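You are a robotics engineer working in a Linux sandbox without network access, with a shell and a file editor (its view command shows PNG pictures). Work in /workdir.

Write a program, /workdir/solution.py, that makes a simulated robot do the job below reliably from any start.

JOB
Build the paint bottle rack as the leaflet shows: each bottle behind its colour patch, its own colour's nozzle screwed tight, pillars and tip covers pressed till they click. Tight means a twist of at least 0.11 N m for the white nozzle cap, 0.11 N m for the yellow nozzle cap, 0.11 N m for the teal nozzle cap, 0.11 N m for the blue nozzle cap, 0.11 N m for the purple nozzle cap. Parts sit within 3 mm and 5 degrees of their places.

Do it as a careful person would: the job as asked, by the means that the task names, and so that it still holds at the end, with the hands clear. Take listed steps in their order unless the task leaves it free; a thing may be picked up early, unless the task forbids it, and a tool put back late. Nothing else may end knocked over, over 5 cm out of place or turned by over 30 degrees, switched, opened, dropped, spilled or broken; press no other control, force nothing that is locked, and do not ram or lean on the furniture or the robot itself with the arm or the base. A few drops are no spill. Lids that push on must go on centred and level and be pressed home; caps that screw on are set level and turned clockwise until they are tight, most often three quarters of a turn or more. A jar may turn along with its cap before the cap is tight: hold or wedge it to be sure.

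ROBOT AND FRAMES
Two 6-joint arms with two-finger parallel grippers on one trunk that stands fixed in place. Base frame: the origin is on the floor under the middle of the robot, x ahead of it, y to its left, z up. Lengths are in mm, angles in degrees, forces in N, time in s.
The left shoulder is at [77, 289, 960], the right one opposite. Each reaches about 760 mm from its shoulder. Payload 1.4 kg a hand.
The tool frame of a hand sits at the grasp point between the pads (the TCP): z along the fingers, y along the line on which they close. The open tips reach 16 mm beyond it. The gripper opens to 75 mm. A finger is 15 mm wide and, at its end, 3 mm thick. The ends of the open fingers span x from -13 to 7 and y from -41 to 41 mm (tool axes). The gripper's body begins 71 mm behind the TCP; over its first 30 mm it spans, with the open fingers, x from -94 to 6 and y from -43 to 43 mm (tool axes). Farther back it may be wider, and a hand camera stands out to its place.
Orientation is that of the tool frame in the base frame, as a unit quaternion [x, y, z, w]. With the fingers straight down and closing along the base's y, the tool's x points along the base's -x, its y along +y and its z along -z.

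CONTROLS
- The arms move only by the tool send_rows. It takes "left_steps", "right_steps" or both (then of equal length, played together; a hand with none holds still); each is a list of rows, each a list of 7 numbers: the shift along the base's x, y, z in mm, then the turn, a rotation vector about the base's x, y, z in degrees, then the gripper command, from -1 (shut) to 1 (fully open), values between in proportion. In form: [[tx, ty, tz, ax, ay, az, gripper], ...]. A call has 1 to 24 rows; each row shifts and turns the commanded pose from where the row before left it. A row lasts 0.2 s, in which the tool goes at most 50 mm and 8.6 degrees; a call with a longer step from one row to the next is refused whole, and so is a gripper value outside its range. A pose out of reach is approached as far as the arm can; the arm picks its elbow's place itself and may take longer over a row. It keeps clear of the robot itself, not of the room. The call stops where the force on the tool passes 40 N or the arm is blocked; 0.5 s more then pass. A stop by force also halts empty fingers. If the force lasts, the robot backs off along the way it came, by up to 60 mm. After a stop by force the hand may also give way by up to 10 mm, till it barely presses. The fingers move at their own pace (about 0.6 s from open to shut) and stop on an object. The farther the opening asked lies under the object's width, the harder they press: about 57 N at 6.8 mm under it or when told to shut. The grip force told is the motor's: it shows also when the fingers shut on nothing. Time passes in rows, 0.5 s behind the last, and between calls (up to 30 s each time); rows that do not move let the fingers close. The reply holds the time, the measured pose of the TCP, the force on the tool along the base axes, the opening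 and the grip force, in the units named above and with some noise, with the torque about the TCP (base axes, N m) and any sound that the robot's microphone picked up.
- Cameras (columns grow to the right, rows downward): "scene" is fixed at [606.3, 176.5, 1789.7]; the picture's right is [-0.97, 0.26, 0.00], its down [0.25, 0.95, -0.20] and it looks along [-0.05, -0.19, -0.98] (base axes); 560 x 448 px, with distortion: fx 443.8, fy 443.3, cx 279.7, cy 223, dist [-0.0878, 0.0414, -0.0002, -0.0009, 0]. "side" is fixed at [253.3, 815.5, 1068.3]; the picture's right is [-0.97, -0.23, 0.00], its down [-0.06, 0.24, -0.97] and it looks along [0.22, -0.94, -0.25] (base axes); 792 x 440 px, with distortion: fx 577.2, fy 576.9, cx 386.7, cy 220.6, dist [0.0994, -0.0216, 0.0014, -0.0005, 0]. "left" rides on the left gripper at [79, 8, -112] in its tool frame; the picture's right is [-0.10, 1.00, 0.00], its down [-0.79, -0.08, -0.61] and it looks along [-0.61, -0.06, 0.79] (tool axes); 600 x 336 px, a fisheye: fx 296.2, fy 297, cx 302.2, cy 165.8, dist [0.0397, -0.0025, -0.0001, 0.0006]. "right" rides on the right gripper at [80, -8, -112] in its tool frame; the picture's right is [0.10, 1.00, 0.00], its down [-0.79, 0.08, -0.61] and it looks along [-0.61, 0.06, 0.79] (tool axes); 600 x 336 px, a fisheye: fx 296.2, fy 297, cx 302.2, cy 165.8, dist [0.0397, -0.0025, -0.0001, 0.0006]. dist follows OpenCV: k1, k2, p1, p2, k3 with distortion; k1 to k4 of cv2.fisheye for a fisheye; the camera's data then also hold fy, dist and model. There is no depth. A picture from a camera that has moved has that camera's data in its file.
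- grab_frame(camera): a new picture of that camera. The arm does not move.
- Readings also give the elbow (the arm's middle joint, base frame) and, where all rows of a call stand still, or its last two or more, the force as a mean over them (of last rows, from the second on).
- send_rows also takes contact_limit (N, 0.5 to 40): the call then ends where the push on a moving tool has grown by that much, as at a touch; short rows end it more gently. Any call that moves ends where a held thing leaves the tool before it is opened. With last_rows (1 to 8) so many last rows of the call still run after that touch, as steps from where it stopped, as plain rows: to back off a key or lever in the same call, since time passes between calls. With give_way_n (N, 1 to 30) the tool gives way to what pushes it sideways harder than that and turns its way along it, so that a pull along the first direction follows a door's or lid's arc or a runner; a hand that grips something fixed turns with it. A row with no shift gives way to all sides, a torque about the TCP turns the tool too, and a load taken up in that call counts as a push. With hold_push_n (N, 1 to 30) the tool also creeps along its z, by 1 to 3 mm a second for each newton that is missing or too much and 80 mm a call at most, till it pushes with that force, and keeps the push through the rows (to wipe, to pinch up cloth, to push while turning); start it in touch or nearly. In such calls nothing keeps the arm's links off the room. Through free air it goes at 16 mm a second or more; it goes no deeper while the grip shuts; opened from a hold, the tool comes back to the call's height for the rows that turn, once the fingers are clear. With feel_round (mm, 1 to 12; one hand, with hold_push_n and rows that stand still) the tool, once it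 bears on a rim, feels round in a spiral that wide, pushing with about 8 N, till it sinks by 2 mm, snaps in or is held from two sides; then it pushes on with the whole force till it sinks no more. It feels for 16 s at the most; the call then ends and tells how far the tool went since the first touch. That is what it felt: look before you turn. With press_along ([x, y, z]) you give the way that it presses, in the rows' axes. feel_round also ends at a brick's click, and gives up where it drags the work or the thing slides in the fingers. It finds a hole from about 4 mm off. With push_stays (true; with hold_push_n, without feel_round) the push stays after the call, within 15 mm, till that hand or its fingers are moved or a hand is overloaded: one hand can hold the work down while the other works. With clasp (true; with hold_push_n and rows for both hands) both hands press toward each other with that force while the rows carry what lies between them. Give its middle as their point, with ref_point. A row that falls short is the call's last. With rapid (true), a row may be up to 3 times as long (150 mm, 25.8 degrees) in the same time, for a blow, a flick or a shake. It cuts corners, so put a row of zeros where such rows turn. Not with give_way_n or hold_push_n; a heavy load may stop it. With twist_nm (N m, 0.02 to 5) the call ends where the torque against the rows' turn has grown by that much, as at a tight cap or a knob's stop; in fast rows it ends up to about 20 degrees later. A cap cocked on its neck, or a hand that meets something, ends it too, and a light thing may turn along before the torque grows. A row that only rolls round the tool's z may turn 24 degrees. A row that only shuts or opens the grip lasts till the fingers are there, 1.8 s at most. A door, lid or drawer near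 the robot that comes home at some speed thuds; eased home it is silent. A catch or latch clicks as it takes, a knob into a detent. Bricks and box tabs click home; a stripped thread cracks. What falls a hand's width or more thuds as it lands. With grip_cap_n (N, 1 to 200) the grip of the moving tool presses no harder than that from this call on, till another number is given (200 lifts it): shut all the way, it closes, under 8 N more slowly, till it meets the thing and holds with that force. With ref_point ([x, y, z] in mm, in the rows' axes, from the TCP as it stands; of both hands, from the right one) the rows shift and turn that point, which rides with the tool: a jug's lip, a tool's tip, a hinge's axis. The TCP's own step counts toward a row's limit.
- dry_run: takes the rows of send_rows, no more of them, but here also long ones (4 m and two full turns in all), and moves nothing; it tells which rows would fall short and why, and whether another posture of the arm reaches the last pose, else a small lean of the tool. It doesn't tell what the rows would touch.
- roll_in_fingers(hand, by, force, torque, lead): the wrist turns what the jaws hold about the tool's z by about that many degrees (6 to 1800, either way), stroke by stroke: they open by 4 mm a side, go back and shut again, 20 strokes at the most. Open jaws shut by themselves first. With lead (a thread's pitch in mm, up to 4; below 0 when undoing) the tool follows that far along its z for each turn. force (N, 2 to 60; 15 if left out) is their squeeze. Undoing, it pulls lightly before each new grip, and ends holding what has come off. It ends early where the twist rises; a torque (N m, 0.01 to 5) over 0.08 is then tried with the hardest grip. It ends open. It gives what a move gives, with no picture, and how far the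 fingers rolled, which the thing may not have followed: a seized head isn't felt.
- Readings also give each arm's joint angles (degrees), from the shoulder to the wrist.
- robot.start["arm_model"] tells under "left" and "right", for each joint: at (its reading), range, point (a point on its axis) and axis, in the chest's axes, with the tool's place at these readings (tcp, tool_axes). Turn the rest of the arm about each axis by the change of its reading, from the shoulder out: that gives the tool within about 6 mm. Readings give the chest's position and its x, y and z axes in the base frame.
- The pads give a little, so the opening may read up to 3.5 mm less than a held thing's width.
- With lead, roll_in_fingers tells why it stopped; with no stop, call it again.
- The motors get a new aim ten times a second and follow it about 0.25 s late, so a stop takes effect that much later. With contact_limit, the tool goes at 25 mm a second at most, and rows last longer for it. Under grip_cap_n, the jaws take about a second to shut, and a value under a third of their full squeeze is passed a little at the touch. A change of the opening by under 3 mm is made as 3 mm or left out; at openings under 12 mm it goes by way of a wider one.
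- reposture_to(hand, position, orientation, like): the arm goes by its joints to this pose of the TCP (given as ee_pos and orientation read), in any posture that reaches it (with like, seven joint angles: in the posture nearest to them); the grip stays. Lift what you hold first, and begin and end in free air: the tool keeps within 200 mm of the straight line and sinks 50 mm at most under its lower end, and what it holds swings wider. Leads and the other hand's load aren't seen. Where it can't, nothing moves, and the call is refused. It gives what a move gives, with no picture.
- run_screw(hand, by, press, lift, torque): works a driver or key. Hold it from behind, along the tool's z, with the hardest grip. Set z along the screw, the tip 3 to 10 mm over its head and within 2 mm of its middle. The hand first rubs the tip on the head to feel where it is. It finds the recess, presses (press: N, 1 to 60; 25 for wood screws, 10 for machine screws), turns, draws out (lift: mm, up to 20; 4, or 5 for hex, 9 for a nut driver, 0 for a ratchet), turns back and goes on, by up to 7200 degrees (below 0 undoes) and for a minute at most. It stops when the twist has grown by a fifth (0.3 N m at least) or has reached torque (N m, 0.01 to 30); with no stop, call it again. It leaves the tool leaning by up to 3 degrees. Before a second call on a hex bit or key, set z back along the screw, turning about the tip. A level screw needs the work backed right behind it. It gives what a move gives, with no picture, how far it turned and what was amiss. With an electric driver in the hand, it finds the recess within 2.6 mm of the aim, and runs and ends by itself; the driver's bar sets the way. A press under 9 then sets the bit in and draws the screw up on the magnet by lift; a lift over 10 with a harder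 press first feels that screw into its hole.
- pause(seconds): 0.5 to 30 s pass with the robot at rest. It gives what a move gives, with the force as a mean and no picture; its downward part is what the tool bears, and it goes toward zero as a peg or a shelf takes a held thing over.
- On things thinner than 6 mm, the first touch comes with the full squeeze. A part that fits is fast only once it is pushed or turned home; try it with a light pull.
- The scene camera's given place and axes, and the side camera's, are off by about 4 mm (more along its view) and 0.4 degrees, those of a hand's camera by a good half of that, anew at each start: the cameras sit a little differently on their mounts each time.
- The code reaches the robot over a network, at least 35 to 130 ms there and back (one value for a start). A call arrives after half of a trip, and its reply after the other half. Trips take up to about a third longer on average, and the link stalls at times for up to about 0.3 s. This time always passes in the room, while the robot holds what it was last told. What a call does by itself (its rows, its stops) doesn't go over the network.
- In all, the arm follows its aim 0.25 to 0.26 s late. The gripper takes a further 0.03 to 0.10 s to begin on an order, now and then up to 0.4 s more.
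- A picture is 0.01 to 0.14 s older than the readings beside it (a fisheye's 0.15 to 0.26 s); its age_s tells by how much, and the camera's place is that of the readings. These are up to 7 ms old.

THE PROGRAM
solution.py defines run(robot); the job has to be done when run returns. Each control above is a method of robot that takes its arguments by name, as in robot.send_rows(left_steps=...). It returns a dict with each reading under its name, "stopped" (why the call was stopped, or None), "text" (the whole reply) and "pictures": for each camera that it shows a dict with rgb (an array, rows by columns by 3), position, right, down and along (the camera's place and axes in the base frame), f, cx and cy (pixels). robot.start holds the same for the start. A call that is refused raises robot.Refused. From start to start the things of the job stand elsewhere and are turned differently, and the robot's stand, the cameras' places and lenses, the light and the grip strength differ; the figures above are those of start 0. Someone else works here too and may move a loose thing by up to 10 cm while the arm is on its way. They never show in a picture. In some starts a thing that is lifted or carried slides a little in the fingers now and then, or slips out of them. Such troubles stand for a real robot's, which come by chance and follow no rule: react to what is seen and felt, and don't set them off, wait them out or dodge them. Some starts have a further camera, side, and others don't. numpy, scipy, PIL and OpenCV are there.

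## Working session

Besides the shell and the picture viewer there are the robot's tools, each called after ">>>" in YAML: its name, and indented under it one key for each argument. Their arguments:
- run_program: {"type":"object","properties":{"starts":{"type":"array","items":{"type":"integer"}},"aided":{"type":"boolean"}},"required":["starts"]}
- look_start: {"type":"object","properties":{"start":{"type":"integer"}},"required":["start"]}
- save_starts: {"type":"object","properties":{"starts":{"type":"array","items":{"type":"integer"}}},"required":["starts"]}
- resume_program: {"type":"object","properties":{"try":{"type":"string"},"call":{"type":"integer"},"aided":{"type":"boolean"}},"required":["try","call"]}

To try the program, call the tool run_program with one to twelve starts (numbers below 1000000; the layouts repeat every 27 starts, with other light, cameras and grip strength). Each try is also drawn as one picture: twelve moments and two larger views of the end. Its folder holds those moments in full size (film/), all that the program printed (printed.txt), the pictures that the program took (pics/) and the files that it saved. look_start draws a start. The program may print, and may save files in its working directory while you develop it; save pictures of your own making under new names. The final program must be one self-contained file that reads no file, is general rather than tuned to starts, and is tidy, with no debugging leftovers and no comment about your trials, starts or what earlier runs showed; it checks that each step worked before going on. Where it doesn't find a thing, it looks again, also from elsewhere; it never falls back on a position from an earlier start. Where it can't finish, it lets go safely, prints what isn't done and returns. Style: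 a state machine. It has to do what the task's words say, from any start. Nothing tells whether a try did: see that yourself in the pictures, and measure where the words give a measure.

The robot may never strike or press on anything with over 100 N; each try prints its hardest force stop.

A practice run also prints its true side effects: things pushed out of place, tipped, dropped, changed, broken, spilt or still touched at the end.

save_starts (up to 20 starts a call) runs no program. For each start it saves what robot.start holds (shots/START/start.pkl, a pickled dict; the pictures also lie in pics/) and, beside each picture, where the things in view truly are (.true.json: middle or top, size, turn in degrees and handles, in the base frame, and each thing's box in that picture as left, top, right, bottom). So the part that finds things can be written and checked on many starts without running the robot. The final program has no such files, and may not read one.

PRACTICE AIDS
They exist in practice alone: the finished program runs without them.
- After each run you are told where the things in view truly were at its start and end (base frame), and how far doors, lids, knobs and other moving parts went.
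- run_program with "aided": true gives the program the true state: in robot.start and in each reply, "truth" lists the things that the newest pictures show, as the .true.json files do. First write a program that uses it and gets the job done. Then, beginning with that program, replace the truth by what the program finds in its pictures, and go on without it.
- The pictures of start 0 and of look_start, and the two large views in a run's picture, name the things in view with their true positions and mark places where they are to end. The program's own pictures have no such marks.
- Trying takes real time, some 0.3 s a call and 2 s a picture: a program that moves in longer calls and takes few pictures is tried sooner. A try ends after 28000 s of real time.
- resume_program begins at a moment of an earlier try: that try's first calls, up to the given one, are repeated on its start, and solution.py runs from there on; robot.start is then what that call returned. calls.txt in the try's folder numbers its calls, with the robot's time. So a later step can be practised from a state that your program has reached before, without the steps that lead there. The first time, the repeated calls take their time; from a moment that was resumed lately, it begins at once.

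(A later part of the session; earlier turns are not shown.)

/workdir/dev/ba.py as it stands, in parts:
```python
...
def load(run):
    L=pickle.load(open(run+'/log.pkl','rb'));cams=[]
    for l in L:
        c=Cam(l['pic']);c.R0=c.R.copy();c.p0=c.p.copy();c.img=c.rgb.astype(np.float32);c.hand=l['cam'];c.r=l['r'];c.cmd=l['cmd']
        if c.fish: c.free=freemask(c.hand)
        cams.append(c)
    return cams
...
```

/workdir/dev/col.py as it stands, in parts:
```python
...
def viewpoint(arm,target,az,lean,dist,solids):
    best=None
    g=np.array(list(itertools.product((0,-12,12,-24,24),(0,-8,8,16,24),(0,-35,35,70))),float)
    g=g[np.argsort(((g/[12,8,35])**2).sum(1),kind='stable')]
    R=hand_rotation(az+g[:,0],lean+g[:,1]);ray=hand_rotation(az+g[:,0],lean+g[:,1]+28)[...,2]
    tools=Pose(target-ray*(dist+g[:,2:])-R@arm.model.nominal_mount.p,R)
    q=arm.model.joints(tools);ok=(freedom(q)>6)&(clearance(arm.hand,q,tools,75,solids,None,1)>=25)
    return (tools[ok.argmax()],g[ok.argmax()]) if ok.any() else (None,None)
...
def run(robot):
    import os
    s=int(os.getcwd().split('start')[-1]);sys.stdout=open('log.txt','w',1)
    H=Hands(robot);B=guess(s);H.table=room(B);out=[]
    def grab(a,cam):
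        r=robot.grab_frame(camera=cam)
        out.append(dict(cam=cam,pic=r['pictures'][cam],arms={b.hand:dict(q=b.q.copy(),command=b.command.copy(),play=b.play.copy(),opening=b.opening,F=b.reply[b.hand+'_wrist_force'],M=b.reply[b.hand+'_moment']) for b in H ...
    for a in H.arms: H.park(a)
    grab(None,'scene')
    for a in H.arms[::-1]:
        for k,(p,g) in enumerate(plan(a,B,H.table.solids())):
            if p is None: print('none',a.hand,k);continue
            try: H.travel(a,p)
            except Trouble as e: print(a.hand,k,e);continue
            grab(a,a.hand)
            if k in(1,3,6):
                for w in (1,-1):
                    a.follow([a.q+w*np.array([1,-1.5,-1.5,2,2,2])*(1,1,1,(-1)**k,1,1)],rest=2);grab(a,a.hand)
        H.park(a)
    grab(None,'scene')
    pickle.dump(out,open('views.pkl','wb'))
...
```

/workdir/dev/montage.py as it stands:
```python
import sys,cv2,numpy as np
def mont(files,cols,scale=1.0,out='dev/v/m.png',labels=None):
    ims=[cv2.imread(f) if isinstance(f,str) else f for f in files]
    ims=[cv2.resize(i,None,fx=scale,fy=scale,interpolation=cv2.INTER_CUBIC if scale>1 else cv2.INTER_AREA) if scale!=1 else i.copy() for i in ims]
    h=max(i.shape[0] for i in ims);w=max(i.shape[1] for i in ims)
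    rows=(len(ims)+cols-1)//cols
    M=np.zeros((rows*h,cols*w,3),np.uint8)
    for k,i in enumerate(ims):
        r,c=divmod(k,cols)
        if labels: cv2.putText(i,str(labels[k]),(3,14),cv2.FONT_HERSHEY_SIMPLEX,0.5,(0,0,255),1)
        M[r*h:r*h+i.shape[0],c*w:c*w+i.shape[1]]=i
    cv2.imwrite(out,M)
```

>>> run_program:
  starts: [1]

```text
start 1: the program ran to its end; ended at 88 s after 66 calls; force stops 0; side effects: none; picture: runs/025_start1/film.png
truly, at the start (base frame, mm): rack deck middle [279.0, -17.0, 738.0], turned -91.0 degrees; white square bottle middle [269.0, 293.0, 774.0], turned -124.0 degrees; yellow square bottle middle [360.0, 334.0, 774.0], turned -119.0 degrees; teal square bottle middle [287.0, 365.0, 774.0], turned -70.0 degrees; blue square bottle middle [568.0, 347.0, 774.0], turned -67.0 degrees; purple square bottle middle [449.0, 396.0, 774.0], turned -153.0 degrees; rack pillar middle [367.0, 177.0, 729.0], turned -175.0 degrees; rack pillar middle [366.0, 118.0, 729.0], turned 33.0 degrees; rack pillar middle [373.0, -25.0, 729.0], turned 20.0 degrees; rack pillar middle [384.0, -114.0, 729.0], turned 105.0 degrees; white nozzle cap middle [549.0, -288.0, 735.0], turned -132.0 degrees; white tip cover middle [547.0, -206.0, 727.0], turned -74.0 degrees; yellow nozzle cap middle [491.0, -161.0, 735.0], turned -90.0 degrees; yellow tip cover middle [587.0, -169.0, 729.0], turned -89.0 degrees; teal nozzle cap middle [717.0, -187.0, 735.0], turned 9.0 degrees; teal tip cover middle [344.0, -117.0, 729.0], turned -76.0 degrees
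truly, at the end (base frame, mm): rack deck middle [279.0, -17.0, 738.0], turned -91.0 degrees; white square bottle middle [269.0, 293.0, 774.0], turned -124.0 degrees; yellow square bottle middle [360.0, 334.0, 774.0], turned -119.0 degrees; teal square bottle middle [287.0, 365.0, 774.0], turned -70.0 degrees; blue square bottle middle [568.0, 347.0, 774.0], turned -67.0 degrees; purple square bottle middle [449.0, 396.0, 774.0], turned -153.0 degrees; rack pillar middle [367.0, 177.0, 729.0], turned -175.0 degrees; rack pillar middle [366.0, 118.0, 729.0], turned 33.0 degrees; rack pillar middle [373.0, -25.0, 729.0], turned 20.0 degrees; rack pillar middle [384.0, -114.0, 729.0], turned 105.0 degrees; white nozzle cap middle [549.0, -288.0, 735.0], turned -132.0 degrees; white tip cover middle [547.0, -206.0, 727.0], turned -74.0 degrees; yellow nozzle cap middle [491.0, -161.0, 735.0], turned -90.0 degrees; yellow tip cover middle [587.0, -169.0, 729.0], turned -89.0 degrees; teal nozzle cap middle [717.0, -187.0, 735.0], turned 9.0 degrees; teal tip cover middle [344.0, -117.0, 729.0], turned -76.0 degrees
```

```bash
cd /workdir; cat runs/025_start1/log.txt; python3 - <<'E'
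import pickle,sys,cv2
sys.path.insert(0,'dev')
from montage import mont
V=pickle.load(open('runs/025_start1/views.pkl','rb'))
print(len(V),V[0]['pic'].keys(),V[0]['pic']['model'],V[1]['pic']['model'])
idx=[1,2,3,6,7,10,11,12,15,16,17,18,21,22,25,26,27,30]
mont([V[i]['pic']['rgb'][...,::-1] for i in idx],4,0.62,'dev/v/m.png',idx)
E
```

```text
32 dict_keys(['position', 'right', 'down', 'along', 'f', 'cx', 'cy', 'fy', 'dist', 'model', 'age_s', 'rgb']) radial fisheye
```

View /workdir/dev/v/m.png

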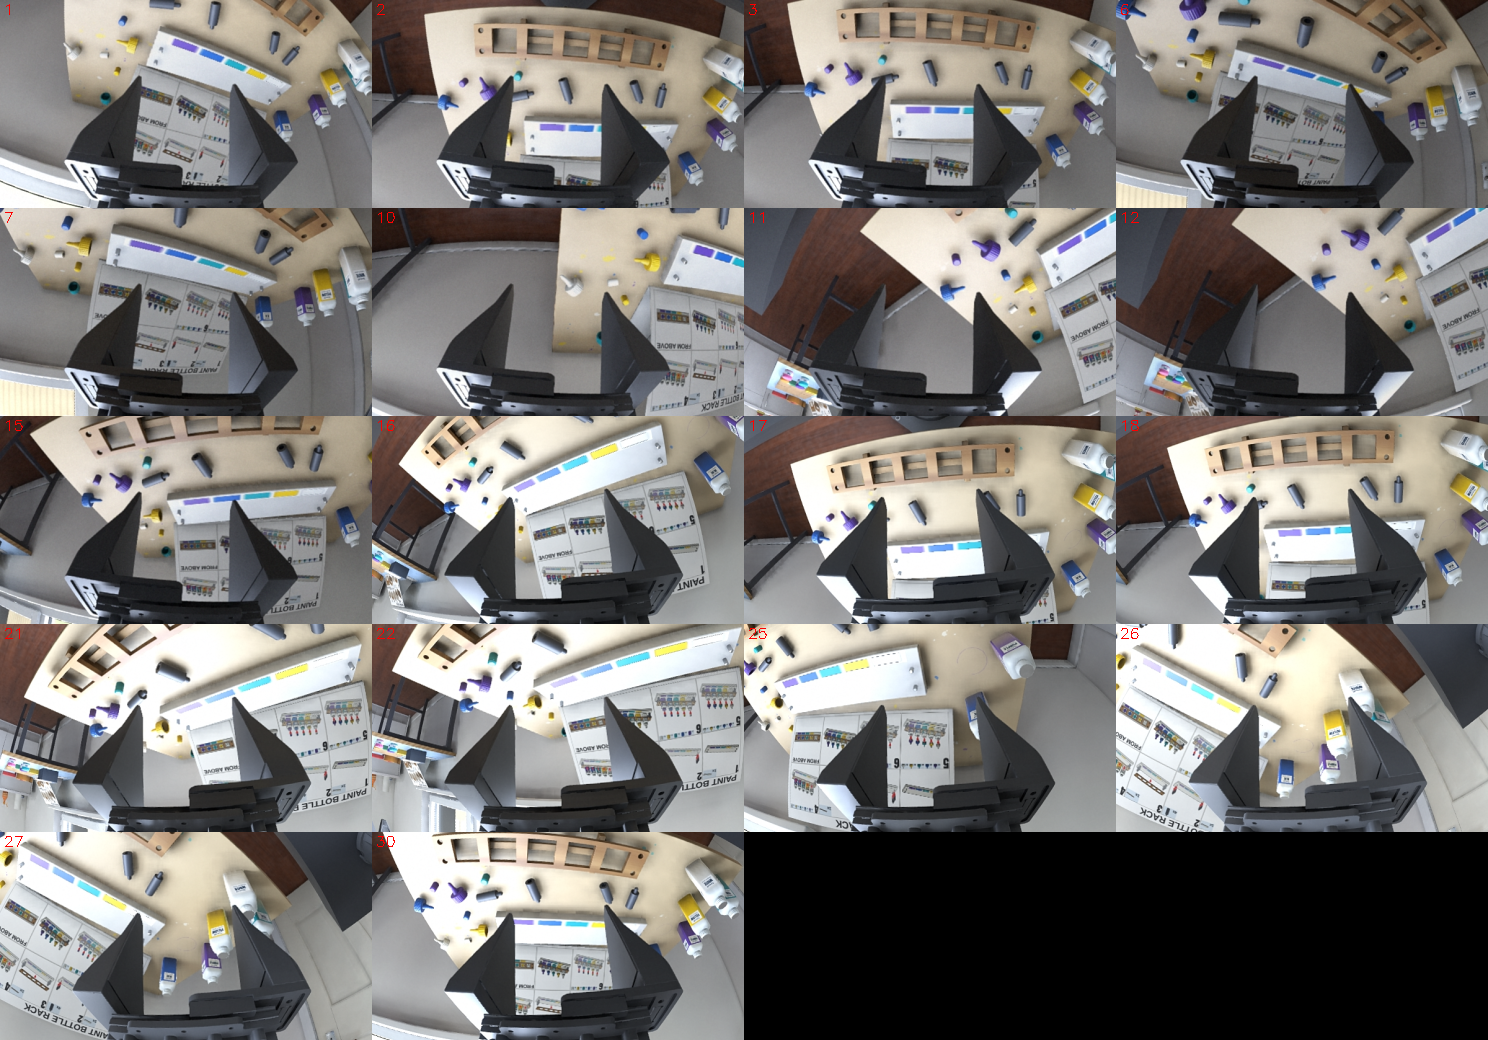

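```bash
cd /workdir; sed -i "s/lean+g\[:,1\]+28/lean+g[:,1]+24/; s/^SURVEY=.*/SURVEY=[(-160,-40,0,-5,330),(-70,-120,65,12,330),(-20,20,25,35,330),(50,-240,45,18,300),(80,-250,0,8,300),(-100,-240,-45,12,300),(-100,-260,0,-8,300),(-60,-60,-15,22,350)]/; s/if k in(1,3,6)/if k in(1,3)/" dev/col.py; python3 dev/col.py t | cut -c1-420
```

```text
475 left [([368, 76, 968], [0, 0, 0]), ([263, 32, 960], [0, 0, 0]), ([348, 222, 935], [0, 0, 0]), ([301, 43, 898], [0, -8, 0]), ([436, 317, 900], [0, 0, 0]), ([469, 242, 918], [0, 0, 0]), ([310, 164, 911], [0, 0, 0]), ([344, 252, 934], [0, 0, 0]), ([257, 9, 926], [0, 0, 0])]
475 right [([368, -76, 968], [0, 0, 0]), ([276, -32, 923], [0, 0, 0]), ([358, -200, 903], [0, 0, 0]), ([312, -37, 853], [0, 0, 0]), ([455, -298, 870], [0, 0, 0]), ([490, -242, 884], [0, 0, 0]), ([327, -181, 879], [0, 0, 0]), ([355, -252, 896], [0, 0, 0]), ([285, -17, 898], [0, 0, 0])]
560 left [([368, 76, 968], [0, 0, 0]), ([317, 32, 951], [0, 8, 0]), ([433, 222, 935], [0, 0, 0]), ([366, 52, 874], [0, 0, 0]), ([521, 317, 900], [0, 0, 0]), ([528, 242, 904], [0, 8, 0]), ([395, 164, 911], [0, 0, 0]), ([439, 252, 900], [0, 0, -35]), ([342, 9, 926], [0, 0, 0])]
560 right [([368, -76, 968], [0, 0, 0]), ([361, -32, 923], [0, 0, 0]), ([443, -200, 903], [0, 0, 0]), ([397, -37, 853], [0, 0, 0]), ([540, -298, 870], [0, 0, 0]), ([554, -242, 873], [0, 8, 0]), ([412, -181, 879], [0, 0, 0]), ([440, -252, 896], [0, 0, 0]), ([370, -17, 898], [0, 0, 0])]
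645 left [([368, 76, 968], [0, 0, 0]), ([418, 32, 920], [0, 8, -35]), ([518, 222, 935], [0, 0, 0]), ([451, 52, 874], [0, 0, 0]), ([590, 333, 882], [0, 8, 0]), ([590, 242, 887], [0, 16, 0]), ([480, 164, 911], [0, 0, 0]), ([500, 252, 896], [0, 8, -35]), ([427, 9, 926], [0, 0, 0])]
645 right [([368, -76, 968], [0, 0, 0]), ([420, -32, 915], [0, 8, 0]), ([528, -200, 903], [0, 0, 0]), ([482, -37, 853], [0, 0, 0]), ([612, -311, 856], [0, 8, 0]), ([620, -242, 860], [0, 16, 0]), ([497, -181, 879], [0, 0, 0]), ([502, -252, 891], [0, 8, 0]), ([455, -17, 898], [0, 0, 0])]
```

>>> run_program:
  starts: [0,2,3,5,7,8,10,11,13,17,20,25]

```text
start 0: the program ran to its end; ended at 73 s after 58 calls; force stops 0; side effects: none; picture: runs/026_start0/film.png
truly, at the start (base frame, mm): rack deck middle [399.0, -4.0, 738.0], turned -87.0 degrees; white square bottle middle [388.0, 232.0, 774.0], turned -173.0 degrees; yellow square bottle middle [498.0, 247.0, 774.0], turned -83.0 degrees; teal square bottle middle [382.0, 304.0, 774.0], turned -69.0 degrees; blue square bottle middle [617.0, 241.0, 774.0], turned -90.0 degrees; purple square bottle middle [456.0, 319.0, 774.0], turned -175.0 degrees; rack pillar middle [499.0, 143.0, 747.0], turned -108.0 degrees; rack pillar middle [470.0, 59.0, 747.0], turned -108.0 degrees; rack pillar middle [483.0, -65.0, 729.0], turned 173.0 degrees; rack pillar middle [480.0, -162.0, 729.0], turned -154.0 degrees; white nozzle cap middle [371.0, -273.0, 735.0], turned -102.0 degrees; white tip cover middle [638.0, -320.0, 729.0], turned -123.0 degrees; yellow nozzle cap middle [777.0, -221.0, 735.0], turned -168.0 degrees; yellow tip cover middle [648.0, -258.0, 729.0], turned -108.0 degrees; teal nozzle cap middle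 [695.0, -210.0, 735.0], turned 81.0 degrees; teal tip cover middle [467.0, -232.0, 729.0], turned -112.0 degrees
truly, at the end (base frame, mm): rack deck middle [399.0, -4.0, 738.0], turned -87.0 degrees; white square bottle middle [388.0, 232.0, 774.0], turned -173.0 degrees; yellow square bottle middle [498.0, 247.0, 774.0], turned -83.0 degrees; teal square bottle middle [382.0, 304.0, 774.0], turned -69.0 degrees; blue square bottle middle [617.0, 241.0, 774.0], turned -90.0 degrees; purple square bottle middle [456.0, 319.0, 774.0], turned -175.0 degrees; rack pillar middle [499.0, 143.0, 747.0], turned -108.0 degrees; rack pillar middle [470.0, 59.0, 747.0], turned -108.0 degrees; rack pillar middle [483.0, -65.0, 729.0], turned 173.0 degrees; rack pillar middle [480.0, -162.0, 729.0], turned -154.0 degrees; white nozzle cap middle [371.0, -273.0, 735.0], turned -102.0 degrees; white tip cover middle [638.0, -320.0, 729.0], turned -123.0 degrees; yellow nozzle cap middle [777.0, -221.0, 735.0], turned -168.0 degrees; yellow tip cover middle [648.0, -258.0, 729.0], turned -108.0 degrees; teal nozzle cap middle [695.0, -210.0, 735.0], turned 81.0 degrees; teal tip cover middle [467.0, -232.0, 729.0], turned -112.0 degrees

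start 2: the program ran to its end; ended at 74 s after 58 calls; force stops 0; side effects: none; picture: runs/026_start2/film.png
truly, at the start (base frame, mm): rack deck middle [443.0, 11.0, 738.0], turned -91.0 degrees; white square bottle middle [447.0, 251.0, 774.0], turned 137.0 degrees; yellow square bottle middle [543.0, 232.0, 774.0], turned -84.0 degrees; teal square bottle middle [433.0, 356.0, 774.0], turned -102.0 degrees; blue square bottle middle [662.0, 313.0, 774.0], turned -86.0 degrees; purple square bottle middle [582.0, 308.0, 774.0], turned -149.0 degrees; rack pillar middle [524.0, 110.0, 747.0], turned -86.0 degrees; rack pillar middle [529.0, 48.0, 747.0], turned -73.0 degrees; rack pillar middle [532.0, -5.0, 729.0], turned 41.0 degrees; rack pillar middle [520.0, -88.0, 729.0], turned 102.0 degrees; white nozzle cap middle [547.0, -238.0, 735.0], turned 9.0 degrees; white tip cover middle [474.0, -209.0, 729.0], turned -56.0 degrees; yellow nozzle cap middle [525.0, -181.0, 735.0], turned 1.0 degrees; yellow tip cover middle [623.0, -203.0, 729.0], turned -58.0 degrees; teal nozzle cap middle [620.0, -334.0, 735.0], turned -130.0 degrees; teal tip cover middle [498.0, -258.0, 729.0], turned -88.0 degrees
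truly, at the end (base frame, mm): rack deck middle [443.0, 11.0, 738.0], turned -91.0 degrees; white square bottle middle [447.0, 251.0, 774.0], turned 137.0 degrees; yellow square bottle middle [543.0, 232.0, 774.0], turned -84.0 degrees; teal square bottle middle [433.0, 356.0, 774.0], turned -102.0 degrees; blue square bottle middle [662.0, 313.0, 774.0], turned -86.0 degrees; purple square bottle middle [582.0, 308.0, 774.0], turned -149.0 degrees; rack pillar middle [524.0, 110.0, 747.0], turned -86.0 degrees; rack pillar middle [529.0, 48.0, 747.0], turned -73.0 degrees; rack pillar middle [532.0, -5.0, 729.0], turned 41.0 degrees; rack pillar middle [520.0, -88.0, 729.0], turned 102.0 degrees; white nozzle cap middle [547.0, -238.0, 735.0], turned 9.0 degrees; white tip cover middle [474.0, -209.0, 729.0], turned -56.0 degrees; yellow nozzle cap middle [525.0, -181.0, 735.0], turned 1.0 degrees; yellow tip cover middle [623.0, -203.0, 729.0], turned -58.0 degrees; teal nozzle cap middle [620.0, -334.0, 735.0], turned -130.0 degrees; teal tip cover middle [498.0, -258.0, 729.0], turned -88.0 degrees

start 3: the program ran to its end; ended at 74 s after 58 calls; force stops 0; side effects: none; picture: runs/026_start3/film.png
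truly, at the start (base frame, mm): rack deck middle [334.0, 34.0, 738.0], turned -88.0 degrees; white square bottle middle [339.0, 258.0, 774.0], turned -84.0 degrees; yellow square bottle middle [438.0, 275.0, 774.0], turned 79.0 degrees; teal square bottle middle [332.0, 354.0, 774.0], turned -88.0 degrees; blue square bottle middle [597.0, 302.0, 774.0], turned -112.0 degrees; purple square bottle middle [473.0, 351.0, 774.0], turned -120.0 degrees; rack pillar middle [516.0, 242.0, 729.0], turned 18.0 degrees; rack pillar middle [422.0, 138.0, 729.0], turned 140.0 degrees; rack pillar middle [417.0, 28.0, 729.0], turned -107.0 degrees; rack pillar middle [437.0, -86.0, 729.0], turned -165.0 degrees; white nozzle cap middle [300.0, -220.0, 735.0], turned 176.0 degrees; white tip cover middle [561.0, -229.0, 729.0], turned -58.0 degrees; yellow nozzle cap middle [362.0, -198.0, 735.0], turned 180.0 degrees; yellow tip cover middle [574.0, -324.0, 729.0], turned -113.0 degrees; teal nozzle cap middle [435.0, -143.0, 735.0], turned -13.0 degrees; teal tip cover middle [369.0, -274.0, 729.0], turned -122.0 degrees
truly, at the end (base frame, mm): rack deck middle [334.0, 34.0, 738.0], turned -88.0 degrees; white square bottle middle [339.0, 258.0, 774.0], turned -84.0 degrees; yellow square bottle middle [438.0, 275.0, 774.0], turned 79.0 degrees; teal square bottle middle [332.0, 354.0, 774.0], turned -88.0 degrees; blue square bottle middle [597.0, 302.0, 774.0], turned -112.0 degrees; purple square bottle middle [473.0, 351.0, 774.0], turned -120.0 degrees; rack pillar middle [516.0, 242.0, 729.0], turned 18.0 degrees; rack pillar middle [422.0, 138.0, 729.0], turned 140.0 degrees; rack pillar middle [417.0, 28.0, 729.0], turned -107.0 degrees; rack pillar middle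 [437.0, -86.0, 729.0], turned -165.0 degrees; white nozzle cap middle [300.0, -220.0, 735.0], turned 176.0 degrees; white tip cover middle [561.0, -229.0, 729.0], turned -58.0 degrees; yellow nozzle cap middle [362.0, -198.0, 735.0], turned 180.0 degrees; yellow tip cover middle [574.0, -324.0, 729.0], turned -113.0 degrees; teal nozzle cap middle [435.0, -143.0, 735.0], turned -13.0 degrees; teal tip cover middle [369.0, -274.0, 729.0], turned -122.0 degrees

start 5: the program ran to its end; ended at 74 s after 58 calls; force stops 0; side effects: none; picture: runs/026_start5/film.png
truly, at the start (base frame, mm): rack deck middle [298.0, 9.0, 738.0], turned -90.0 degrees; white square bottle middle [273.0, 245.0, 774.0], turned -90.0 degrees; yellow square bottle middle [370.0, 282.0, 774.0], turned -127.0 degrees; teal square bottle middle [274.0, 328.0, 774.0], turned 122.0 degrees; blue square bottle middle [475.0, 240.0, 774.0], turned -92.0 degrees; purple square bottle middle [443.0, 322.0, 774.0], turned -75.0 degrees; rack pillar middle [404.0, 196.0, 747.0], turned -113.0 degrees; rack pillar middle [377.0, 65.0, 729.0], turned -59.0 degrees; rack pillar middle [367.0, -62.0, 729.0], turned -82.0 degrees; rack pillar middle [384.0, -169.0, 729.0], turned -30.0 degrees; white nozzle cap middle [452.0, -328.0, 735.0], turned 105.0 degrees; white tip cover middle [363.0, -238.0, 729.0], turned -110.0 degrees; yellow nozzle cap middle [718.0, -197.0, 735.0], turned -117.0 degrees; yellow tip cover middle [491.0, -263.0, 729.0], turned -66.0 degrees; teal nozzle cap middle [555.0, -299.0, 735.0], turned -166.0 degrees; teal tip cover middle [369.0, -325.0, 729.0], turned -108.0 degrees
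truly, at the end (base frame, mm): rack deck middle [298.0, 9.0, 738.0], turned -90.0 degrees; white square bottle middle [273.0, 245.0, 774.0], turned -90.0 degrees; yellow square bottle middle [370.0, 282.0, 774.0], turned -127.0 degrees; teal square bottle middle [274.0, 328.0, 774.0], turned 122.0 degrees; blue square bottle middle [475.0, 240.0, 774.0], turned -92.0 degrees; purple square bottle middle [443.0, 322.0, 774.0], turned -75.0 degrees; rack pillar middle [404.0, 196.0, 747.0], turned -113.0 degrees; rack pillar middle [377.0, 65.0, 729.0], turned -59.0 degrees; rack pillar middle [367.0, -62.0, 729.0], turned -82.0 degrees; rack pillar middle [384.0, -169.0, 729.0], turned -30.0 degrees; white nozzle cap middle [452.0, -328.0, 735.0], turned 105.0 degrees; white tip cover middle [363.0, -238.0, 729.0], turned -110.0 degrees; yellow nozzle cap middle [718.0, -197.0, 735.0], turned -117.0 degrees; yellow tip cover middle [491.0, -263.0, 729.0], turned -66.0 degrees; teal nozzle cap middle [555.0, -299.0, 735.0], turned -166.0 degrees; teal tip cover middle [369.0, -325.0, 729.0], turned -108.0 degrees

start 7: the program ran to its end; ended at 75 s after 58 calls; force stops 0; side effects: none; picture: runs/026_start7/film.png
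truly, at the start (base frame, mm): rack deck middle [387.0, -56.0, 738.0], turned -85.0 degrees; white square bottle middle [417.0, 189.0, 774.0], turned 173.0 degrees; yellow square bottle middle [482.0, 184.0, 774.0], turned -101.0 degrees; teal square bottle middle [415.0, 267.0, 774.0], turned -87.0 degrees; blue square bottle middle [605.0, 242.0, 774.0], turned -102.0 degrees; purple square bottle middle [475.0, 247.0, 774.0], turned -89.0 degrees; rack pillar middle [486.0, 125.0, 747.0], turned -118.0 degrees; rack pillar middle [478.0, 12.0, 729.0], turned 167.0 degrees; rack pillar middle [486.0, -70.0, 729.0], turned -53.0 degrees; rack pillar middle [471.0, -150.0, 747.0], turned -102.0 degrees; white nozzle cap middle [473.0, -379.0, 735.0], turned 56.0 degrees; white tip cover middle [476.0, -297.0, 729.0], turned -92.0 degrees; yellow nozzle cap middle [738.0, -337.0, 735.0], turned -26.0 degrees; yellow tip cover middle [611.0, -283.0, 729.0], turned -83.0 degrees; teal nozzle cap middle [347.0, -390.0, 735.0], turned -4.0 degrees; teal tip cover middle [438.0, -285.0, 729.0], turned -109.0 degrees
truly, at the end (base frame, mm): rack deck middle [387.0, -56.0, 738.0], turned -85.0 degrees; white square bottle middle [417.0, 189.0, 774.0], turned 173.0 degrees; yellow square bottle middle [482.0, 184.0, 774.0], turned -101.0 degrees; teal square bottle middle [415.0, 267.0, 774.0], turned -87.0 degrees; blue square bottle middle [605.0, 242.0, 774.0], turned -102.0 degrees; purple square bottle middle [475.0, 247.0, 774.0], turned -89.0 degrees; rack pillar middle [486.0, 125.0, 747.0], turned -118.0 degrees; rack pillar middle [478.0, 12.0, 729.0], turned 167.0 degrees; rack pillar middle [486.0, -70.0, 729.0], turned -53.0 degrees; rack pillar middle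 [471.0, -150.0, 747.0], turned -102.0 degrees; white nozzle cap middle [473.0, -379.0, 735.0], turned 56.0 degrees; white tip cover middle [476.0, -297.0, 729.0], turned -92.0 degrees; yellow nozzle cap middle [738.0, -337.0, 735.0], turned -26.0 degrees; yellow tip cover middle [611.0, -283.0, 729.0], turned -83.0 degrees; teal nozzle cap middle [347.0, -390.0, 735.0], turned -4.0 degrees; teal tip cover middle [438.0, -285.0, 729.0], turned -109.0 degrees

start 8: the program ran to its end; ended at 73 s after 58 calls; force stops 0; side effects: none; picture: runs/026_start8/film.png
truly, at the start (base frame, mm): rack deck middle [385.0, -58.0, 738.0], turned -96.0 degrees; white square bottle middle [370.0, 156.0, 774.0], turned -87.0 degrees; yellow square bottle middle [491.0, 130.0, 774.0], turned -114.0 degrees; teal square bottle middle [404.0, 248.0, 774.0], turned -78.0 degrees; blue square bottle middle [626.0, 212.0, 774.0], turned -74.0 degrees; purple square bottle middle [537.0, 215.0, 774.0], turned -100.0 degrees; rack pillar middle [495.0, 72.0, 747.0], turned -72.0 degrees; rack pillar middle [504.0, 7.0, 729.0], turned 88.0 degrees; rack pillar middle [483.0, -61.0, 729.0], turned 11.0 degrees; rack pillar middle [476.0, -227.0, 729.0], turned -81.0 degrees; white nozzle cap middle [430.0, -312.0, 735.0], turned -61.0 degrees; white tip cover middle [546.0, -334.0, 729.0], turned -106.0 degrees; yellow nozzle cap middle [687.0, -406.0, 735.0], turned 41.0 degrees; yellow tip cover middle [588.0, -372.0, 727.0], turned 109.0 degrees; teal nozzle cap middle [625.0, -423.0, 735.0], turned 102.0 degrees; teal tip cover middle [356.0, -303.0, 729.0], turned -57.0 degrees
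truly, at the end (base frame, mm): rack deck middle [385.0, -58.0, 738.0], turned -96.0 degrees; white square bottle middle [370.0, 156.0, 774.0], turned -87.0 degrees; yellow square bottle middle [491.0, 130.0, 774.0], turned -114.0 degrees; teal square bottle middle [404.0, 248.0, 774.0], turned -78.0 degrees; blue square bottle middle [626.0, 212.0, 774.0], turned -74.0 degrees; purple square bottle middle [537.0, 215.0, 774.0], turned -100.0 degrees; rack pillar middle [495.0, 72.0, 747.0], turned -72.0 degrees; rack pillar middle [504.0, 7.0, 729.0], turned 88.0 degrees; rack pillar middle [483.0, -61.0, 729.0], turned 11.0 degrees; rack pillar middle [476.0, -227.0, 729.0], turned -81.0 degrees; white nozzle cap middle [430.0, -312.0, 735.0], turned -61.0 degrees; white tip cover middle [546.0, -334.0, 729.0], turned -106.0 degrees; yellow nozzle cap middle [687.0, -406.0, 735.0], turned 41.0 degrees; yellow tip cover middle [588.0, -372.0, 727.0], turned 109.0 degrees; teal nozzle cap middle [625.0, -423.0, 735.0], turned 102.0 degrees; teal tip cover middle [356.0, -303.0, 729.0], turned -57.0 degrees

start 10: the program ran to its end; ended at 77 s after 58 calls; force stops 0; side effects: none; picture: runs/026_start10/film.png
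truly, at the start (base frame, mm): rack deck middle [450.0, 70.0, 738.0], turned -90.0 degrees; white square bottle middle [422.0, 290.0, 774.0], turned -104.0 degrees; yellow square bottle middle [524.0, 304.0, 774.0], turned -97.0 degrees; teal square bottle middle [444.0, 370.0, 774.0], turned -83.0 degrees; blue square bottle middle [702.0, 338.0, 774.0], turned -83.0 degrees; purple square bottle middle [512.0, 401.0, 774.0], turned -105.0 degrees; rack pillar middle [540.0, 238.0, 729.0], turned -73.0 degrees; rack pillar middle [533.0, 164.0, 729.0], turned 128.0 degrees; rack pillar middle [532.0, 55.0, 747.0], turned -102.0 degrees; rack pillar middle [541.0, -36.0, 729.0], turned 80.0 degrees; white nozzle cap middle [747.0, -222.0, 735.0], turned 177.0 degrees; white tip cover middle [692.0, -226.0, 729.0], turned -121.0 degrees; yellow nozzle cap middle [474.0, -282.0, 735.0], turned -170.0 degrees; yellow tip cover middle [610.0, -278.0, 729.0], turned -74.0 degrees; teal nozzle cap middle [541.0, -151.0, 735.0], turned -179.0 degrees; teal tip cover middle [610.0, -197.0, 729.0], turned -93.0 degrees
truly, at the end (base frame, mm): rack deck middle [450.0, 70.0, 738.0], turned -90.0 degrees; white square bottle middle [422.0, 290.0, 774.0], turned -104.0 degrees; yellow square bottle middle [524.0, 304.0, 774.0], turned -97.0 degrees; teal square bottle middle [444.0, 370.0, 774.0], turned -83.0 degrees; blue square bottle middle [702.0, 338.0, 774.0], turned -83.0 degrees; purple square bottle middle [512.0, 401.0, 774.0], turned -105.0 degrees; rack pillar middle [540.0, 238.0, 729.0], turned -73.0 degrees; rack pillar middle [533.0, 164.0, 729.0], turned 128.0 degrees; rack pillar middle [532.0, 55.0, 747.0], turned -102.0 degrees; rack pillar middle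 [541.0, -36.0, 729.0], turned 80.0 degrees; white nozzle cap middle [747.0, -222.0, 735.0], turned 177.0 degrees; white tip cover middle [692.0, -226.0, 729.0], turned -121.0 degrees; yellow nozzle cap middle [474.0, -282.0, 735.0], turned -170.0 degrees; yellow tip cover middle [610.0, -278.0, 729.0], turned -74.0 degrees; teal nozzle cap middle [541.0, -151.0, 735.0], turned -179.0 degrees; teal tip cover middle [610.0, -197.0, 729.0], turned -93.0 degrees

start 11: the program ran to its end; ended at 80 s after 58 calls; force stops 0; side effects: none; picture: runs/026_start11/film.png
truly, at the start (base frame, mm): rack deck middle [450.0, -80.0, 738.0], turned -90.0 degrees; white square bottle middle [527.0, 93.0, 774.0], turned -102.0 degrees; yellow square bottle middle [426.0, 141.0, 774.0], turned -123.0 degrees; teal square bottle middle [440.0, 213.0, 774.0], turned 43.0 degrees; blue square bottle middle [728.0, 167.0, 774.0], turned 84.0 degrees; purple square bottle middle [558.0, 168.0, 774.0], turned -62.0 degrees; rack pillar middle [530.0, 29.0, 729.0], turned 19.0 degrees; rack pillar middle [535.0, -89.0, 747.0], turned -90.0 degrees; rack pillar middle [545.0, -131.0, 747.0], turned -92.0 degrees; rack pillar middle [529.0, -189.0, 729.0], turned 31.0 degrees; white nozzle cap middle [434.0, -418.0, 735.0], turned 159.0 degrees; white tip cover middle [505.0, -327.0, 729.0], turned -114.0 degrees; yellow nozzle cap middle [639.0, -309.0, 735.0], turned -127.0 degrees; yellow tip cover middle [620.0, -392.0, 727.0], turned -60.0 degrees; teal nozzle cap middle [703.0, -382.0, 735.0], turned -4.0 degrees; teal tip cover middle [467.0, -357.0, 727.0], turned 113.0 degrees
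truly, at the end (base frame, mm): rack deck middle [450.0, -80.0, 738.0], turned -90.0 degrees; white square bottle middle [527.0, 93.0, 774.0], turned -102.0 degrees; yellow square bottle middle [426.0, 141.0, 774.0], turned -123.0 degrees; teal square bottle middle [440.0, 213.0, 774.0], turned 43.0 degrees; blue square bottle middle [728.0, 167.0, 774.0], turned 84.0 degrees; purple square bottle middle [558.0, 168.0, 774.0], turned -62.0 degrees; rack pillar middle [530.0, 29.0, 729.0], turned 19.0 degrees; rack pillar middle [535.0, -89.0, 747.0], turned -90.0 degrees; rack pillar middle [545.0, -131.0, 747.0], turned -92.0 degrees; rack pillar middle [529.0, -189.0, 729.0], turned 31.0 degrees; white nozzle cap middle [434.0, -418.0, 735.0], turned 159.0 degrees; white tip cover middle [505.0, -327.0, 729.0], turned -114.0 degrees; yellow nozzle cap middle [639.0, -309.0, 735.0], turned -127.0 degrees; yellow tip cover middle [620.0, -392.0, 727.0], turned -60.0 degrees; teal nozzle cap middle [703.0, -382.0, 735.0], turned -4.0 degrees; teal tip cover middle [467.0, -357.0, 727.0], turned 113.0 degrees

start 13: the program ran to its end; ended at 78 s after 58 calls; force stops 0; side effects: none; picture: runs/026_start13/film.png
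truly, at the start (base frame, mm): rack deck middle [277.0, 62.0, 738.0], turned -90.0 degrees; white square bottle middle [375.0, 178.0, 774.0], turned -118.0 degrees; yellow square bottle middle [377.0, 249.0, 774.0], turned -82.0 degrees; teal square bottle middle [292.0, 301.0, 774.0], turned -129.0 degrees; blue square bottle middle [581.0, 241.0, 774.0], turned -134.0 degrees; purple square bottle middle [366.0, 319.0, 774.0], turned -58.0 degrees; rack pillar middle [355.0, 25.0, 729.0], turned -143.0 degrees; rack pillar middle [375.0, 91.0, 747.0], turned -88.0 degrees; rack pillar middle [358.0, -31.0, 747.0], turned -98.0 degrees; rack pillar middle [469.0, -218.0, 729.0], turned -26.0 degrees; white nozzle cap middle [357.0, -328.0, 735.0], turned 31.0 degrees; white tip cover middle [448.0, -271.0, 729.0], turned -94.0 degrees; yellow nozzle cap middle [384.0, -152.0, 735.0], turned 125.0 degrees; yellow tip cover middle [486.0, -306.0, 727.0], turned -53.0 degrees; teal nozzle cap middle [298.0, -159.0, 735.0], turned -80.0 degrees; teal tip cover middle [441.0, -312.0, 727.0], turned 81.0 degrees
truly, at the end (base frame, mm): rack deck middle [277.0, 62.0, 738.0], turned -90.0 degrees; white square bottle middle [375.0, 178.0, 774.0], turned -118.0 degrees; yellow square bottle middle [377.0, 249.0, 774.0], turned -82.0 degrees; teal square bottle middle [292.0, 301.0, 774.0], turned -129.0 degrees; blue square bottle middle [581.0, 241.0, 774.0], turned -134.0 degrees; purple square bottle middle [366.0, 319.0, 774.0], turned -58.0 degrees; rack pillar middle [355.0, 25.0, 729.0], turned -143.0 degrees; rack pillar middle [375.0, 91.0, 747.0], turned -88.0 degrees; rack pillar middle [358.0, -31.0, 747.0], turned -98.0 degrees; rack pillar middle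 [469.0, -218.0, 729.0], turned -26.0 degrees; white nozzle cap middle [357.0, -328.0, 735.0], turned 31.0 degrees; white tip cover middle [448.0, -271.0, 729.0], turned -94.0 degrees; yellow nozzle cap middle [384.0, -152.0, 735.0], turned 125.0 degrees; yellow tip cover middle [486.0, -306.0, 727.0], turned -53.0 degrees; teal nozzle cap middle [298.0, -159.0, 735.0], turned -80.0 degrees; teal tip cover middle [441.0, -312.0, 727.0], turned 81.0 degrees

start 17: the program ran to its end; ended at 76 s after 58 calls; force stops 0; side effects: none; picture: runs/026_start17/film.png
truly, at the start (base frame, mm): rack deck middle [333.0, 42.0, 738.0], turned -94.0 degrees; white square bottle middle [321.0, 263.0, 774.0], turned -109.0 degrees; yellow square bottle middle [395.0, 261.0, 774.0], turned -84.0 degrees; teal square bottle middle [341.0, 331.0, 774.0], turned -78.0 degrees; blue square bottle middle [539.0, 321.0, 774.0], turned -144.0 degrees; purple square bottle middle [521.0, 249.0, 774.0], turned 124.0 degrees; rack pillar middle [431.0, 108.0, 729.0], turned -169.0 degrees; rack pillar middle [440.0, 8.0, 729.0], turned -2.0 degrees; rack pillar middle [412.0, -61.0, 747.0], turned -85.0 degrees; rack pillar middle [495.0, -203.0, 729.0], turned -30.0 degrees; white nozzle cap middle [477.0, -328.0, 735.0], turned -156.0 degrees; white tip cover middle [480.0, -280.0, 729.0], turned -116.0 degrees; yellow nozzle cap middle [739.0, -265.0, 735.0], turned 108.0 degrees; yellow tip cover middle [556.0, -300.0, 729.0], turned -65.0 degrees; teal nozzle cap middle [387.0, -232.0, 735.0], turned -141.0 degrees; teal tip cover middle [313.0, -176.0, 729.0], turned -114.0 degrees
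truly, at the end (base frame, mm): rack deck middle [333.0, 42.0, 738.0], turned -94.0 degrees; white square bottle middle [321.0, 263.0, 774.0], turned -109.0 degrees; yellow square bottle middle [395.0, 261.0, 774.0], turned -84.0 degrees; teal square bottle middle [341.0, 331.0, 774.0], turned -78.0 degrees; blue square bottle middle [539.0, 321.0, 774.0], turned -144.0 degrees; purple square bottle middle [521.0, 249.0, 774.0], turned 124.0 degrees; rack pillar middle [431.0, 108.0, 729.0], turned -169.0 degrees; rack pillar middle [440.0, 8.0, 729.0], turned -2.0 degrees; rack pillar middle [412.0, -61.0, 747.0], turned -85.0 degrees; rack pillar middle [495.0, -203.0, 729.0], turned -30.0 degrees; white nozzle cap middle [477.0, -328.0, 735.0], turned -156.0 degrees; white tip cover middle [480.0, -280.0, 729.0], turned -116.0 degrees; yellow nozzle cap middle [739.0, -265.0, 735.0], turned 108.0 degrees; yellow tip cover middle [556.0, -300.0, 729.0], turned -65.0 degrees; teal nozzle cap middle [387.0, -232.0, 735.0], turned -141.0 degrees; teal tip cover middle [313.0, -176.0, 729.0], turned -114.0 degrees

start 20: the program ran to its end; ended at 76 s after 58 calls; force stops 0; side effects: none; picture: runs/026_start20/film.png
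truly, at the start (base frame, mm): rack deck middle [328.0, -78.0, 738.0], turned -90.0 degrees; white square bottle middle [346.0, 147.0, 774.0], turned -114.0 degrees; yellow square bottle middle [417.0, 171.0, 774.0], turned -82.0 degrees; teal square bottle middle [368.0, 236.0, 774.0], turned -115.0 degrees; blue square bottle middle [490.0, 225.0, 774.0], turned -163.0 degrees; purple square bottle middle [430.0, 245.0, 774.0], turned -90.0 degrees; rack pillar middle [439.0, 79.0, 729.0], turned 49.0 degrees; rack pillar middle [437.0, -77.0, 729.0], turned 75.0 degrees; rack pillar middle [405.0, -167.0, 729.0], turned 124.0 degrees; rack pillar middle [403.0, -250.0, 729.0], turned -140.0 degrees; white nozzle cap middle [389.0, -316.0, 741.0], turned -67.0 degrees; white tip cover middle [576.0, -299.0, 727.0], turned 13.0 degrees; yellow nozzle cap middle [519.0, -311.0, 735.0], turned 49.0 degrees; yellow tip cover middle [483.0, -372.0, 729.0], turned -81.0 degrees; teal nozzle cap middle [651.0, -353.0, 735.0], turned -98.0 degrees; teal tip cover middle [311.0, -276.0, 729.0], turned -105.0 degrees
truly, at the end (base frame, mm): rack deck middle [328.0, -78.0, 738.0], turned -90.0 degrees; white square bottle middle [346.0, 147.0, 774.0], turned -114.0 degrees; yellow square bottle middle [417.0, 171.0, 774.0], turned -82.0 degrees; teal square bottle middle [368.0, 236.0, 774.0], turned -115.0 degrees; blue square bottle middle [490.0, 225.0, 774.0], turned -163.0 degrees; purple square bottle middle [430.0, 245.0, 774.0], turned -90.0 degrees; rack pillar middle [439.0, 79.0, 729.0], turned 49.0 degrees; rack pillar middle [437.0, -77.0, 729.0], turned 75.0 degrees; rack pillar middle [405.0, -167.0, 729.0], turned 124.0 degrees; rack pillar middle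 [403.0, -250.0, 729.0], turned -140.0 degrees; white nozzle cap middle [389.0, -316.0, 741.0], turned -67.0 degrees; white tip cover middle [576.0, -299.0, 727.0], turned 13.0 degrees; yellow nozzle cap middle [519.0, -311.0, 735.0], turned 49.0 degrees; yellow tip cover middle [483.0, -372.0, 729.0], turned -81.0 degrees; teal nozzle cap middle [651.0, -353.0, 735.0], turned -98.0 degrees; teal tip cover middle [311.0, -276.0, 729.0], turned -105.0 degrees

start 25: the program ran to its end; ended at 75 s after 58 calls; force stops 0; side effects: none; picture: runs/026_start25/film.png
truly, at the start (base frame, mm): rack deck middle [379.0, -105.0, 738.0], turned -90.0 degrees; white square bottle middle [395.0, 154.0, 774.0], turned -107.0 degrees; yellow square bottle middle [487.0, 128.0, 774.0], turned 103.0 degrees; teal square bottle middle [377.0, 230.0, 774.0], turned -71.0 degrees; blue square bottle middle [566.0, 213.0, 774.0], turned -97.0 degrees; purple square bottle middle [463.0, 197.0, 774.0], turned -88.0 degrees; rack pillar middle [461.0, -46.0, 747.0], turned -96.0 degrees; rack pillar middle [473.0, 57.0, 729.0], turned -98.0 degrees; rack pillar middle [475.0, -199.0, 729.0], turned 174.0 degrees; rack pillar middle [463.0, -249.0, 729.0], turned -1.0 degrees; white nozzle cap middle [498.0, -302.0, 735.0], turned 146.0 degrees; white tip cover middle [646.0, -390.0, 729.0], turned -64.0 degrees; yellow nozzle cap middle [416.0, -322.0, 741.0], turned -92.0 degrees; yellow tip cover middle [527.0, -419.0, 729.0], turned -94.0 degrees; teal nozzle cap middle [455.0, -429.0, 735.0], turned 39.0 degrees; teal tip cover middle [554.0, -371.0, 729.0], turned -115.0 degrees
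truly, at the end (base frame, mm): rack deck middle [379.0, -105.0, 738.0], turned -90.0 degrees; white square bottle middle [395.0, 154.0, 774.0], turned -107.0 degrees; yellow square bottle middle [487.0, 128.0, 774.0], turned 103.0 degrees; teal square bottle middle [377.0, 230.0, 774.0], turned -71.0 degrees; blue square bottle middle [566.0, 213.0, 774.0], turned -97.0 degrees; purple square bottle middle [463.0, 197.0, 774.0], turned -88.0 degrees; rack pillar middle [461.0, -46.0, 747.0], turned -96.0 degrees; rack pillar middle [473.0, 57.0, 729.0], turned -98.0 degrees; rack pillar middle [475.0, -199.0, 729.0], turned 174.0 degrees; rack pillar middle [463.0, -249.0, 729.0], turned -1.0 degrees; white nozzle cap middle [498.0, -302.0, 735.0], turned 146.0 degrees; white tip cover middle [646.0, -390.0, 729.0], turned -64.0 degrees; yellow nozzle cap middle [416.0, -322.0, 741.0], turned -92.0 degrees; yellow tip cover middle [527.0, -419.0, 729.0], turned -94.0 degrees; teal nozzle cap middle [455.0, -429.0, 735.0], turned 39.0 degrees; teal tip cover middle [554.0, -371.0, 729.0], turned -115.0 degrees
```

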